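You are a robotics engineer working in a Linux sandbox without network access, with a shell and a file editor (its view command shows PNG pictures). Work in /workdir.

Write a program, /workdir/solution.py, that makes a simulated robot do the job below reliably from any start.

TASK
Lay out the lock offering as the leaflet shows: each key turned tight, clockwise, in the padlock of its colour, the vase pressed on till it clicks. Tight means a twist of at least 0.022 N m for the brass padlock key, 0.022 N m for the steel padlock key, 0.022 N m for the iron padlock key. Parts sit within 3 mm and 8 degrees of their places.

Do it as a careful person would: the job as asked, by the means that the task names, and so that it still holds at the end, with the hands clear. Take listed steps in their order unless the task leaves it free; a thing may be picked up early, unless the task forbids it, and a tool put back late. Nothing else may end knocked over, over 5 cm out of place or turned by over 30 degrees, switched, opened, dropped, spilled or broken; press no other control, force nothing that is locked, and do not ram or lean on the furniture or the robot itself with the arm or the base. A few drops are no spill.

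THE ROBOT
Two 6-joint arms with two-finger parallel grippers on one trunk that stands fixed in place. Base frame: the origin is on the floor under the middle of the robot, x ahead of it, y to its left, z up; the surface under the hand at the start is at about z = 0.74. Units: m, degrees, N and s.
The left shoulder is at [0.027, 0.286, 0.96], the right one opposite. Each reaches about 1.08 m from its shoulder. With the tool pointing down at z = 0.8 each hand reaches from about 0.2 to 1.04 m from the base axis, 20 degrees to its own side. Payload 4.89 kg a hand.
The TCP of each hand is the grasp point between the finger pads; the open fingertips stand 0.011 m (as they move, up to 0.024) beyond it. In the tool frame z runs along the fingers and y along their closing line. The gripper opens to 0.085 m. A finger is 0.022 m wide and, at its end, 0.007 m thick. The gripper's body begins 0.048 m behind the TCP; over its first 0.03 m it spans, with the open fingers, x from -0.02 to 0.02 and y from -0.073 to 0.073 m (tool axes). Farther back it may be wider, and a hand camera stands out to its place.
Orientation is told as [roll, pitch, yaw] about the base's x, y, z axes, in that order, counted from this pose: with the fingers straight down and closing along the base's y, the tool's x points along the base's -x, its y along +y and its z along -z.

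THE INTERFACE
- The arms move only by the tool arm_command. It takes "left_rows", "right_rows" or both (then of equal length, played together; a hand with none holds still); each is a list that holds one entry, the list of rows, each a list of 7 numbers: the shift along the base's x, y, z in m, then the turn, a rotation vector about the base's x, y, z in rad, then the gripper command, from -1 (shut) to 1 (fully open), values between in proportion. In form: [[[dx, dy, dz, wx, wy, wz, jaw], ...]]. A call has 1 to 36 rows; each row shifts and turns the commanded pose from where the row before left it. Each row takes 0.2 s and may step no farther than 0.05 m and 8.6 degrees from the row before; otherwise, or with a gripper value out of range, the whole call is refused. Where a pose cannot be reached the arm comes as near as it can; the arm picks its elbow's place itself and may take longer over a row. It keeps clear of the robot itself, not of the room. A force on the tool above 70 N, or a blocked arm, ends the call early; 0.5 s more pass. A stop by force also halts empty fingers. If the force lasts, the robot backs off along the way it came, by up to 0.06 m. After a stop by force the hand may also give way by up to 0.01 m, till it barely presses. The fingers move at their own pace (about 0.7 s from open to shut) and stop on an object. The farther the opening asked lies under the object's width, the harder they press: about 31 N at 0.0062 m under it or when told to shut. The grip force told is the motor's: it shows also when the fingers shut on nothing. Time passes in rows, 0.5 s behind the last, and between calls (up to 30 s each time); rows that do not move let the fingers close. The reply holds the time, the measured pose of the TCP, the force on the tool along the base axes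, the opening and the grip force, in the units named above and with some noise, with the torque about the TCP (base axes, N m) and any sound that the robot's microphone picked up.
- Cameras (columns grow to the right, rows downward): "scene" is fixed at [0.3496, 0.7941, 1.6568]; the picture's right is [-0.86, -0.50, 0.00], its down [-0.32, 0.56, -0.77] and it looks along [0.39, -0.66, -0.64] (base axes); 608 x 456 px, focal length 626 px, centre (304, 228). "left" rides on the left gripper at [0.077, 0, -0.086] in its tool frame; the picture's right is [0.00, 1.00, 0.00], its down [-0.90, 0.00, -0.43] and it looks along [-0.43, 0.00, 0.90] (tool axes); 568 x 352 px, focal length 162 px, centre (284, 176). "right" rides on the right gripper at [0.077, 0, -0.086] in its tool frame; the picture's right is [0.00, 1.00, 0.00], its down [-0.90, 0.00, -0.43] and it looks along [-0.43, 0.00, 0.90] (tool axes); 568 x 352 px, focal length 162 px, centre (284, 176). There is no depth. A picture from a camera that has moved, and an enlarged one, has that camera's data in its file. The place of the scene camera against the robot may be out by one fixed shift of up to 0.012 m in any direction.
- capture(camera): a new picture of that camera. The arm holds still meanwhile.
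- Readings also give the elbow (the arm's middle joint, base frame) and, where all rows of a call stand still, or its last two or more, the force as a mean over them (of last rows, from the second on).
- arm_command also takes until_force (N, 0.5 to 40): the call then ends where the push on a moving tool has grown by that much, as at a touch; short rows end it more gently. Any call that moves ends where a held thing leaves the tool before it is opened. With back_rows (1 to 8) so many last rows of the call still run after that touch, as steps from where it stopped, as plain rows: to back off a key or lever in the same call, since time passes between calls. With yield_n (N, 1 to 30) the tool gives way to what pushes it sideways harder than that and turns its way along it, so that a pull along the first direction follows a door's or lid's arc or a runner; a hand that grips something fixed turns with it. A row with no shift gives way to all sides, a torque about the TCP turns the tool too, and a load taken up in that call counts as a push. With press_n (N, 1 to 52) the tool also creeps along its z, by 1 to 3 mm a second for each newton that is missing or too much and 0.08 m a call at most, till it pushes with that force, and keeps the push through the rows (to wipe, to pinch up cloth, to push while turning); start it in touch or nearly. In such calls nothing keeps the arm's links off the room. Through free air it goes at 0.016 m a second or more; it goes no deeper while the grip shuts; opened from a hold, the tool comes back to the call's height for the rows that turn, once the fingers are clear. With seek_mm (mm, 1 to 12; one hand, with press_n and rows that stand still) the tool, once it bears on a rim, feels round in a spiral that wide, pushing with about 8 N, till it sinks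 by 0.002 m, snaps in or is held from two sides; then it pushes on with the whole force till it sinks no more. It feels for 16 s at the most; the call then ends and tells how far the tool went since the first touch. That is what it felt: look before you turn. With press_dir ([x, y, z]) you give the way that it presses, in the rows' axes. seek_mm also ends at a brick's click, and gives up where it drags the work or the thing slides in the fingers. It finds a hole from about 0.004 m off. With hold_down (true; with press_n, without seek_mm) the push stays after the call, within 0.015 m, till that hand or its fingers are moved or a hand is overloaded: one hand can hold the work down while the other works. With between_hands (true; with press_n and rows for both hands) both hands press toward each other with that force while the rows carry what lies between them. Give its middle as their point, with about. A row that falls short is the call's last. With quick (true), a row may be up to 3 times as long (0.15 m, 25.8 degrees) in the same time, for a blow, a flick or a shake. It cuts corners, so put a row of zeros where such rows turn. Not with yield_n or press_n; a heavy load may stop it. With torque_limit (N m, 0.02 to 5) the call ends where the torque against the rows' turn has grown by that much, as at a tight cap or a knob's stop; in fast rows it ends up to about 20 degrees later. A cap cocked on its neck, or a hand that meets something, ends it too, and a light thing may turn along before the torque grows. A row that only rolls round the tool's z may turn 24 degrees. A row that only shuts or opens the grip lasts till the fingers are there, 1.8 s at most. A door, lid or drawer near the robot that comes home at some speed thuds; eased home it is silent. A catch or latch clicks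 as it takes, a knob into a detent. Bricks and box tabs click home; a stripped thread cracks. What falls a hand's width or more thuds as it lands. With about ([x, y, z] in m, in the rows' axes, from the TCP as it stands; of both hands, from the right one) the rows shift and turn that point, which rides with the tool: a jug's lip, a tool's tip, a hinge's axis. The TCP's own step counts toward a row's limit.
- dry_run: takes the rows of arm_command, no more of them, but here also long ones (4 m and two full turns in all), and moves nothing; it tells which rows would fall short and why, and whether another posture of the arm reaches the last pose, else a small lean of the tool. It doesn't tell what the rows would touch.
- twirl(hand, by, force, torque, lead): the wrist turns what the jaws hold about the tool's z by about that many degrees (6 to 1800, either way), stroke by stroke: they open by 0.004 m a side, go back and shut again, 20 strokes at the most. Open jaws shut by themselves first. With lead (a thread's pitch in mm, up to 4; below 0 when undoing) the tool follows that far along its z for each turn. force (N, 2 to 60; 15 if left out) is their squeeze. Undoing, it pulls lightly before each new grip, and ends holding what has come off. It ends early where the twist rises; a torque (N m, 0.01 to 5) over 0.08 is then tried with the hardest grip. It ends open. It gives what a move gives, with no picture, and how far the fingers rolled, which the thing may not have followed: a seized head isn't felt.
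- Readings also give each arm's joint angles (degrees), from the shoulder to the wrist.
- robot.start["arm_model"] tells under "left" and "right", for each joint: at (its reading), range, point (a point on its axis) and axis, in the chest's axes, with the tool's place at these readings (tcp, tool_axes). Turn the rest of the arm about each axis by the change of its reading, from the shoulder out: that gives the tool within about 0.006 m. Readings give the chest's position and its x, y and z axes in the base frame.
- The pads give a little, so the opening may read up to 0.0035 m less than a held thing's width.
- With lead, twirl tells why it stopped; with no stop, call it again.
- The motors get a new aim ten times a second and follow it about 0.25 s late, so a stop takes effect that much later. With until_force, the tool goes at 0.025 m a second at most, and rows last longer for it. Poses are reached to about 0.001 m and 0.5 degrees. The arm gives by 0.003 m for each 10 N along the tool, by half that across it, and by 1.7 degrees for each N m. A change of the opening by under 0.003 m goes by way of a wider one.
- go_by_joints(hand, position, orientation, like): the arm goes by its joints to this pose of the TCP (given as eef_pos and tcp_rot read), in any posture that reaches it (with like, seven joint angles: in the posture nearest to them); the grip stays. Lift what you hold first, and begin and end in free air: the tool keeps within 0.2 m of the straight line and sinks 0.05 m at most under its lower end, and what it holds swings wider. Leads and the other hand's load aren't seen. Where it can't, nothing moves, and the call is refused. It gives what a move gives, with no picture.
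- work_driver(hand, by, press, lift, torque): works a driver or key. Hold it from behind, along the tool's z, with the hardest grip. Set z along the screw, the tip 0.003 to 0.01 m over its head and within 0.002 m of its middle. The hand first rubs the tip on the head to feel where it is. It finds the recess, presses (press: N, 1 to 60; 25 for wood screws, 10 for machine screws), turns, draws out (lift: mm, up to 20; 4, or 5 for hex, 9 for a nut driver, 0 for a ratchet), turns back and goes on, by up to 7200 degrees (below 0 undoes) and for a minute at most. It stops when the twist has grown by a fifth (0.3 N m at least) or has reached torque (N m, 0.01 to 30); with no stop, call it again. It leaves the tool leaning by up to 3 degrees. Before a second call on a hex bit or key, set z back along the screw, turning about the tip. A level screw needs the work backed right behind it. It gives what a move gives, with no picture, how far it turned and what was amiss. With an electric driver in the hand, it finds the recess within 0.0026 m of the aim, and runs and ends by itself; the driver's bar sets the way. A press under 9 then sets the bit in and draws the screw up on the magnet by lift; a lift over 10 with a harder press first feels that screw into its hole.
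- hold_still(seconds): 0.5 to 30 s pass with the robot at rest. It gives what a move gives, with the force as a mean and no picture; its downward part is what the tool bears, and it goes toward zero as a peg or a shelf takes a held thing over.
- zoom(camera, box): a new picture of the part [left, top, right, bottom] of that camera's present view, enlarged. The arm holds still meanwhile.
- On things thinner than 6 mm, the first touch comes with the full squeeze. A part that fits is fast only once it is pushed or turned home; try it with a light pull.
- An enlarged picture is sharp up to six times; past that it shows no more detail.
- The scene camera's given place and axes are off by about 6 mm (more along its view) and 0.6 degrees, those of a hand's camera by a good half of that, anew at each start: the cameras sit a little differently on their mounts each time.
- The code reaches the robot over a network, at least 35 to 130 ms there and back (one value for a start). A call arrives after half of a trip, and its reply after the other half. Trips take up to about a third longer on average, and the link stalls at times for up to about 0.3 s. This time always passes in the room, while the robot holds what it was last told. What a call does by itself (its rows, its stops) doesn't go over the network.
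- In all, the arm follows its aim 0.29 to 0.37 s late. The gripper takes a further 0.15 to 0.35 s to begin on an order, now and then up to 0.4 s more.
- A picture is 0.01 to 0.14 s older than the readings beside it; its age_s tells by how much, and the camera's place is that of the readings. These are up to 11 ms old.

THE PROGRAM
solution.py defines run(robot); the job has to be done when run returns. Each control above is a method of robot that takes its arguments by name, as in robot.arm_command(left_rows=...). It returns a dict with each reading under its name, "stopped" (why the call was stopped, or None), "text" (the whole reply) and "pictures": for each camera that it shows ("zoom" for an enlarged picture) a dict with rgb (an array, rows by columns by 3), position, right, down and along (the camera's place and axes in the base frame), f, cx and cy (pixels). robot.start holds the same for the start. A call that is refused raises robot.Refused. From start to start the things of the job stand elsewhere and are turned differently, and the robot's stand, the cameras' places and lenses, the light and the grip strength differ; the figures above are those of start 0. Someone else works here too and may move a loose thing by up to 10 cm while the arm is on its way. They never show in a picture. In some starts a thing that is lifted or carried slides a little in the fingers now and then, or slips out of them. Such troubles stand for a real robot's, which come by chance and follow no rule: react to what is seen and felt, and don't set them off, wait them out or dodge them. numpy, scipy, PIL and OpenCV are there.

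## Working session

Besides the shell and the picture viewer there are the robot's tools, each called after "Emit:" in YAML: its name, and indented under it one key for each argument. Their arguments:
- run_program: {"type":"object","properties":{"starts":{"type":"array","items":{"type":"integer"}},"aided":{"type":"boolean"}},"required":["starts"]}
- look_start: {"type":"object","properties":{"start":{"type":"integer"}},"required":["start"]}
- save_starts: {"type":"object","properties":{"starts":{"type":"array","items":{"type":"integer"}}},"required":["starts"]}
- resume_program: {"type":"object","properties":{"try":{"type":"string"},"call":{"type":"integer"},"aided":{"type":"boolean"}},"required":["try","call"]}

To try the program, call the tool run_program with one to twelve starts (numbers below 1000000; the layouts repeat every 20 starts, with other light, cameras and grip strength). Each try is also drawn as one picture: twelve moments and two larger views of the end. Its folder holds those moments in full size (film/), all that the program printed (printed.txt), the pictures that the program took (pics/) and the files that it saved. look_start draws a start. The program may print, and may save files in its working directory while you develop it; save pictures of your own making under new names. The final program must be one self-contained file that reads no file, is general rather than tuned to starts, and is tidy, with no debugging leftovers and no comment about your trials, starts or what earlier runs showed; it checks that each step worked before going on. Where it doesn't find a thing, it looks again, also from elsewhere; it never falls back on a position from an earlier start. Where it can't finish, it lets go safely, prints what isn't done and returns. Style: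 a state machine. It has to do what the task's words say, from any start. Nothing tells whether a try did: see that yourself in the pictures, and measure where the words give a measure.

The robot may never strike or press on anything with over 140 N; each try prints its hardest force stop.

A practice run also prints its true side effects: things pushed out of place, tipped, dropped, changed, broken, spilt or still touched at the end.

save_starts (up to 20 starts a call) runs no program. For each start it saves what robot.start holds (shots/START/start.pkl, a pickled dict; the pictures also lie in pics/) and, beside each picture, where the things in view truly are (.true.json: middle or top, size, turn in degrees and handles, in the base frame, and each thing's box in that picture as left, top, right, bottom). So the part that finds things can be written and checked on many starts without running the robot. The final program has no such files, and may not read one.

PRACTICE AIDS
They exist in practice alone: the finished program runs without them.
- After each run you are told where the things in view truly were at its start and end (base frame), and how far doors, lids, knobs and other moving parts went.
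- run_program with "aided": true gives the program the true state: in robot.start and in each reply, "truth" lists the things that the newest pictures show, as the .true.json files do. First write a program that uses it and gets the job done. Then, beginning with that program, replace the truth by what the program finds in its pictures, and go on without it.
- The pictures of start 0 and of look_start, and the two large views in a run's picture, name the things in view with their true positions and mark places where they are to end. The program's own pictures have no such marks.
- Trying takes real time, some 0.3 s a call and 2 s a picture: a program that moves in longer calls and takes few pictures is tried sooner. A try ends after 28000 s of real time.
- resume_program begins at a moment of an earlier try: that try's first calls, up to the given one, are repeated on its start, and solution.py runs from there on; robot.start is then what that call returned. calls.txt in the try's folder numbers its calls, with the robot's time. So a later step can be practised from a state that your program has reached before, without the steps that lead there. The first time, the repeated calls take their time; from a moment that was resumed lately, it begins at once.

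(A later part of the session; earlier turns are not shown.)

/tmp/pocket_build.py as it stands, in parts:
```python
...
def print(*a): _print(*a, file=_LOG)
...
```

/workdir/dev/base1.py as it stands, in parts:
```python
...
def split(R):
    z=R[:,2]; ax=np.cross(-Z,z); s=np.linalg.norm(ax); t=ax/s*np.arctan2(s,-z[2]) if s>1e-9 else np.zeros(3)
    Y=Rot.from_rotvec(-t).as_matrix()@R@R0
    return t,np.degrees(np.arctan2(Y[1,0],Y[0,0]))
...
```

View /workdir/runs/041_start319/film.png

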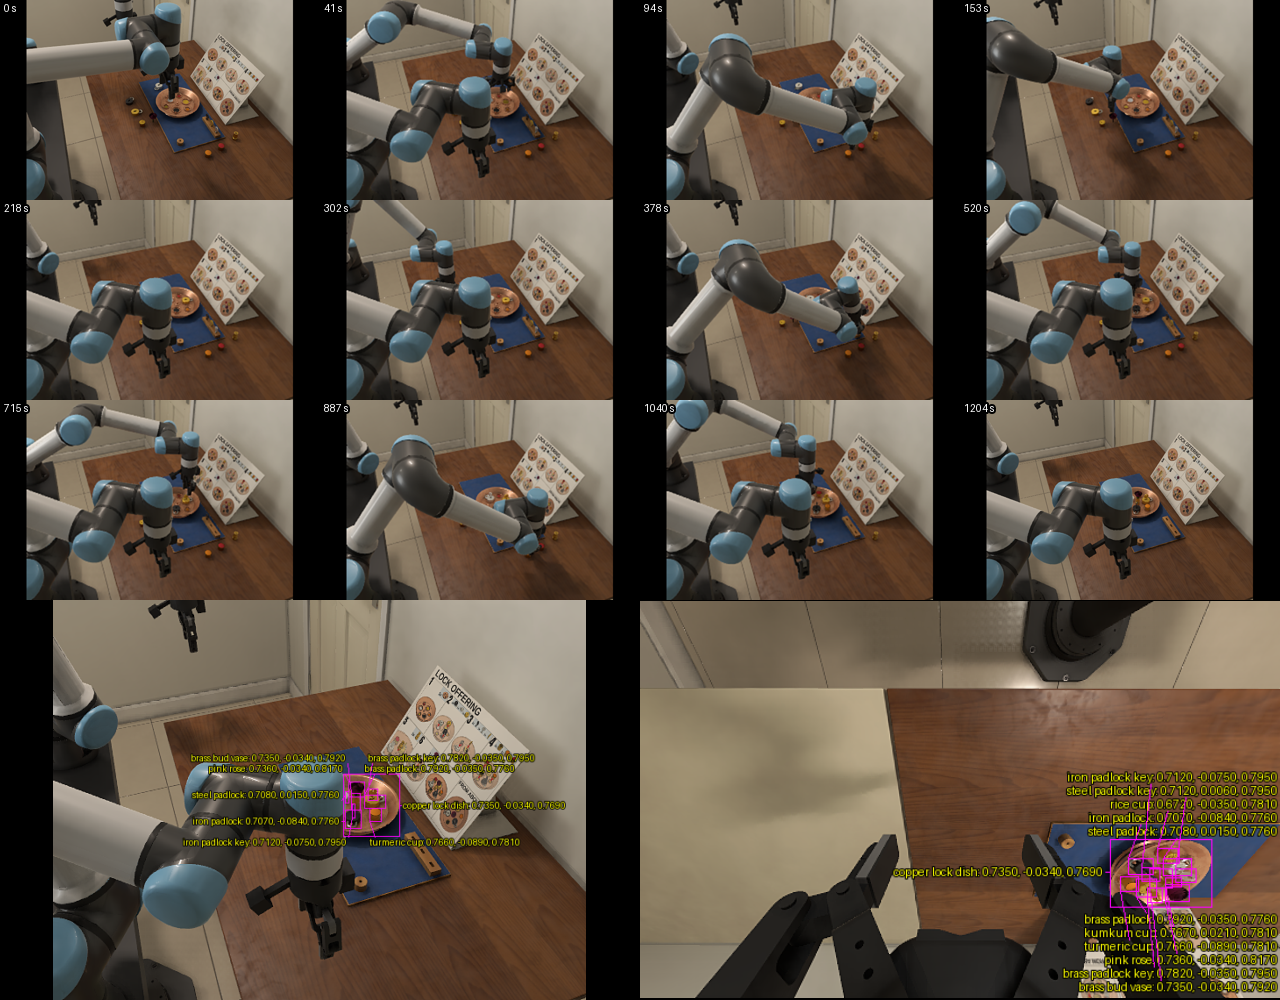

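```bash
cd /workdir && grep -n -i "rose" solution.py | head -70; for s in 311 312 314 315 316 317 319; do echo "== $s"; grep -E "^rose" runs/041_start$s/printed.txt; done; for s in 300 301 302 303 304 305 306 307 308 309 310 318; do echo "== $s $(grep -E '^rose' runs/040_start$s/printed.txt | tr '\n' '|')"; done; ls runs/041_start319/pics | tail -16
```

```text
1:"""Lay out the lock offering: three padlocks, their keys, three cups, the vase and the rose.
312:VASE_SEAT, ROSE_SEAT, ROSE_HEAD = 22.2, 18.7, 43.0
391:def rose_tints(rgb):
415:ROSE = Shape('rose', [Lathe([(0, 0, 0), (1.5, 0, 0), (2.5, 1.2, 0), (2.5, 24, 0), (5, 29, 0), (0, 29, 0)],
419:             symmetry=24, lying=turn(X, 66), tints=rose_tints)
1135:    """Whether the body rests on something, lies in nothing, and is pink only if a rose."""
1143:    pink = np.hstack([view.picture(rose_tints)[view.cover([(body.pose, solid)], 0), 0] > 30
1145:    return len(pink) > 0 and (pink.mean() > 0.5) == (body.shape is ROSE)
1270:    ROSE: [Hold(43, 12, 35.6, 48, pitch=15), Hold(42, 6, 35.6, 47, 0.6, pitch=15),
1340:    if shape is ROSE:       # seen along its axis, its head hides the vase
1341:        costs += 3 * (angle_between((grasps @ CAMERA_MOUNT)[:, :3, 3] - ROSE_HEAD * Z, Z) < 18)
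1488:    rose, which would topple), laid so that it can be stood up next, left level to settle on its side,
1491:    yield from (upright_places(world, part, spot) for spot in spots if part.shape is not ROSE)
1595:STEPS = [(PADLOCK, METALS), (KEY, METALS), (CUP, FILLS), (VASE, ('',)), (ROSE, ('',))]
1600:PUSHES = {PADLOCK: 4, KEY: 6, CUP: 4, VASE: 15, ROSE: 6}      # newtons that a part is seated with
1603:          VASE: (2.6, 2.2, 5, 180), ROSE: (6, 4.2, 20, 180)}
1802:        and always at the rose, whose round head can swivel any way between the pads."""
1804:        swivels = part.shape is ROSE
2000:        elif part.shape is ROSE:
2001:            place = Place(shift(z=ROSE_SEAT), world.find(VASE), 23)
2045:        mark = {ROSE: ROSE_HEAD * Z, KEY: BOW_HEIGHT * Z}.get(part.shape, part.shape.middle)
2065:        if part.shape in (KEY, ROSE):
2086:        tipped = tilt_of(part.pose) > 45 and part.shape is not ROSE
2262:            first, second = (lying, upright) if part.shape is ROSE else (upright, lying)
2299:            moved = gap_between(seen.pose, part.pose) > (5 if part.shape is ROSE else 2)
== 311
rose: 0.6 mm off, -0.0 mm up, tilted 3.4, turned 0.0
== 312
rose: 2.0 mm off, -1.1 mm up, tilted 7.6, turned 0.0
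== 314
rose: 2.2 mm off, -0.8 mm up, tilted 6.7, turned 0.0
== 315
rose: 2.0 mm off, 0.3 mm up, tilted 3.6, turned 0.0
== 316
rose: 0.8 mm off, 1.0 mm up, tilted 3.1, turned 0.0
== 317
rose: 1.8 mm off, 0.5 mm up, tilted 7.8, turned 0.0
== 319
rose: 2.2 mm off, -0.5 mm up, tilted 8.2, turned 0.0
== 300 rose: 0.7 mm off, -0.3 mm up, tilted 3.0, turned 0.0|
== 301 rose: 0.8 mm off, 1.0 mm up, tilted 4.0, turned 0.0|
== 302 rose: 2.0 mm off, -0.0 mm up, tilted 4.2, turned 0.0|
== 303 rose: 0.5 mm off, 0.0 mm up, tilted 6.8, turned 0.0|
== 304 rose: 2.4 mm off, -0.3 mm up, tilted 4.8, turned 0.0|
== 305 rose: 0.4 mm off, 1.2 mm up, tilted 1.1, turned 0.0|
== 306 rose: 0.2 mm off, 1.1 mm up, tilted 4.8, turned 0.0|
== 307 rose: 2.7 mm off, 0.4 mm up, tilted 3.3, turned 0.0|
== 308 rose: 2.3 mm off, 0.5 mm up, tilted 3.4, turned 0.0|
== 309 rose: 2.4 mm off, 0.4 mm up, tilted 2.8, turned 0.0|
== 310 rose: 1.6 mm off, 0.1 mm up, tilted 1.8, turned 0.0|
== 318 rose, pick: it slipped out of the fingers|rose: 1.6 mm off, 0.4 mm up, tilted 1.8, turned 0.0|
649_zoom.json
649_zoom.png
659_zoom.json
659_zoom.png
660_zoom.json
660_zoom.png
670_zoom.json
670_zoom.png
672_zoom.json
672_zoom.png
674_zoom.json
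674_zoom.png
676_zoom.json
676_zoom.png
678_zoom.json
678_zoom.png
```

```bash
cd /workdir && sed -n 400,420p solution.py && python3 - <<'E'
import cv2, numpy as np, glob
rows=[]
for s in (311,312,313,314,315,316,317,319):
    f=sorted(glob.glob(f'runs/041_start{s}/pics/*_zoom.png'), key=lambda p:int(p.split('/')[-1].split('_')[0]))[-1]
    i=cv2.imread(f); print(s,f,i.shape)
    i=cv2.resize(i,(400,int(400*i.shape[0]/i.shape[1])),interpolation=cv2.INTER_AREA)
    o=np.zeros((400,400,3),np.uint8); o[:min(400,i.shape[0])]=i[:400]
    cv2.putText(o,str(s),(4,18),0,0.6,(0,255,0),2); rows.append(o)
cv2.imwrite('v/end041.png',np.vstack([np.hstack(rows[:4]),np.hstack(rows[4:])]))
E
```

```text
    stem = np.clip((green - np.maximum(red, blue)) / light / 0.06 + 0.4, 0, 1) * (1 - head)
    return 60 * np.dstack([head, stem, stem])


DISH, BOARD = dish_shape(), board_shape()
KEY, BOW = key_shapes()
PADLOCK, PADLOCK_BODY = padlock_shapes()
ROUND_PIECES = {KEY: BOW, PADLOCK: PADLOCK_BODY}
CUP = Shape('cup', [Lathe([(0, 0, 0), (11.9, 0, 0), (13, 1.1, 0), (13, 19.5, 0), (15.05, 24, 1),
                           (13.5, 24, 1), (7.5, 26.2, 0), (0, 27, 0)])],
            patch=patch_of((3, 6.5, 10), 26.8), symmetry=24, lying=turn(X, 85))
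VASE = Shape('vase', [Lathe([(0, 0, 0), (11, 0, 0.6), (11, 9.7, 1), (8, 12.6, 0.3), (10.1, 18, 0),
                             (10.8, 23, 0), (9.1, 29, 0), (7.1, 33.5, 0), (7.1, 37, 0), (9.55, 41, 1.5),
                             (5.7, 41, 1), (3.15, 38.3, 1), (3.15, 19, 0), (0, 19, 0)])],
             patch=patch_of((7.6,), 41), symmetry=24, lying=turn(X, 92))
ROSE = Shape('rose', [Lathe([(0, 0, 0), (1.5, 0, 0), (2.5, 1.2, 0), (2.5, 24, 0), (5, 29, 0), (0, 29, 0)],
                            limb=2.0, spacing=1.2),
                      Lathe([(0, 28, 0), (5, 29.5, 0), (13.4, 32, 0), (16.7, 40, 0), (18.8, 46.4, 0),
                             (14, 52, 0), (0, 53, 0)], limb=0.5)],
             symmetry=24, lying=turn(X, 66), tints=rose_tints)
LEAFLET = Shape('leaflet', [Block((0, -210, 0), (3, 210, 308), (1, 1, 1), turn(Y, 31), spacing=8),
311 runs/041_start311/pics/626_zoom.png (352, 568, 3)
312 runs/041_start312/pics/792_zoom.png (352, 568, 3)
313 runs/041_start313/pics/1366_zoom.png (352, 568, 3)
314 runs/041_start314/pics/670_zoom.png (352, 568, 3)
315 runs/041_start315/pics/634_zoom.png (352, 568, 3)
316 runs/041_start316/pics/660_zoom.png (352, 568, 3)
317 runs/041_start317/pics/659_zoom.png (352, 568, 3)
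319 runs/041_start319/pics/678_zoom.png (352, 568, 3)
```

View /workdir/v/end041.png

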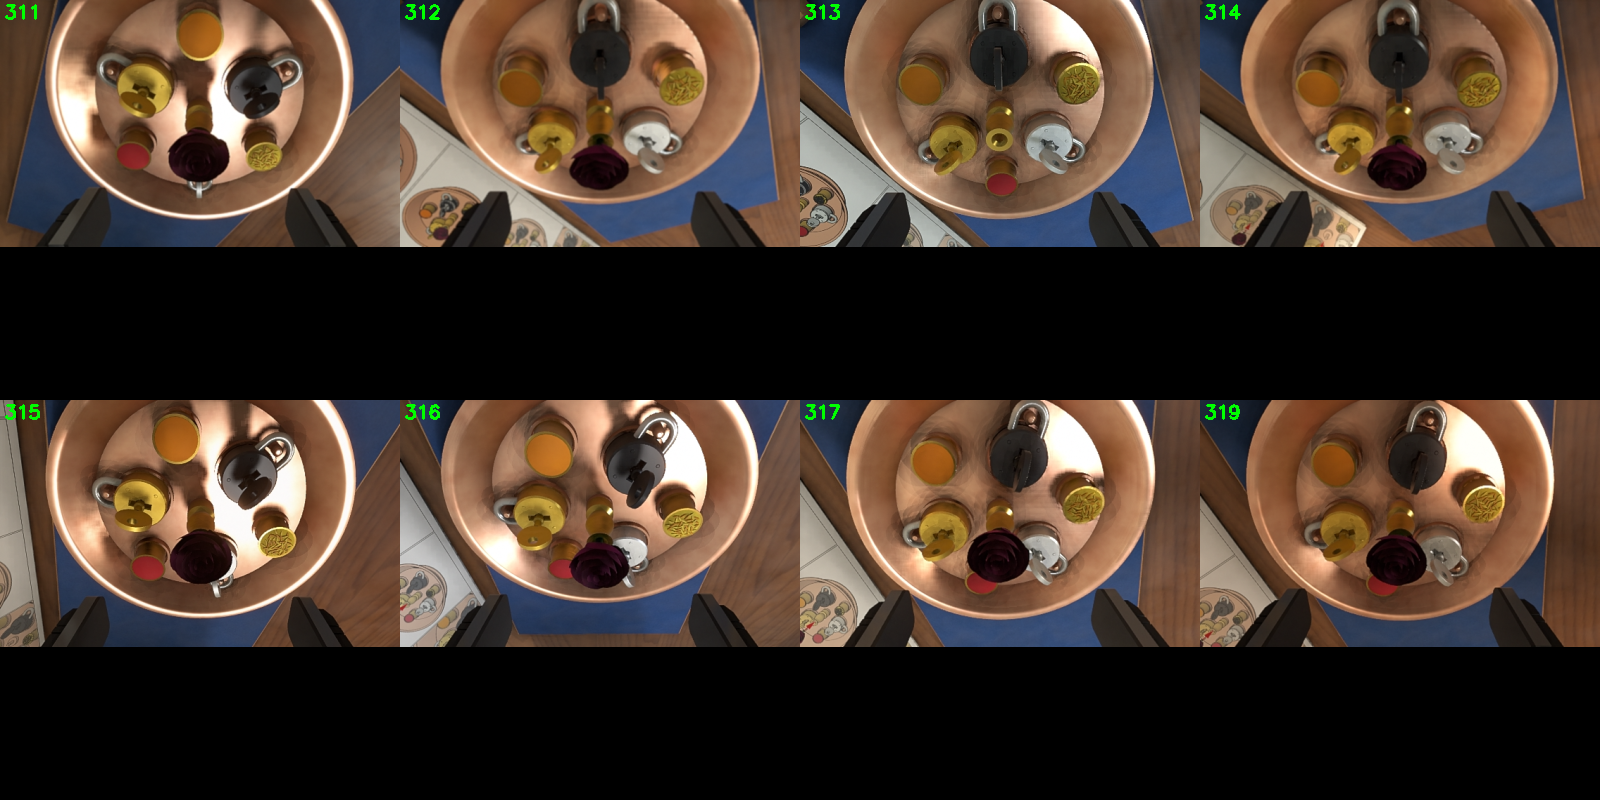

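```bash
cd /workdir && for d in runs/040_start* runs/041_start*; do cmp -s solution.py $d/solution.py && echo -n "same " || echo -n "DIFF($d) "; done; echo; grep -nE "open\(|pickle|truth|imwrite|np\.load|np\.save|/workdir" solution.py; grep -nE "^(import|from) " solution.py; tail -12 solution.py
```

```text
same same same same same same same same same same same same same same same same same same same same 
7:import itertools
8:from collections import Counter
9:from dataclasses import dataclass, field
10:from enum import Enum, auto
11:from functools import lru_cache
13:import cv2
14:import numpy as np
15:from scipy.optimize import linear_sum_assignment
16:from scipy.spatial.transform import Rotation
                self.doubted.append(part)
        return State.CHOOSE if self.doubted else State.FINISH

    def finish(self):
        self.get_clear()
        self.park_idle()
        self.travel(parking(self.arm.side))
        return State.DONE


def run(robot):
    Job(robot).run()
```

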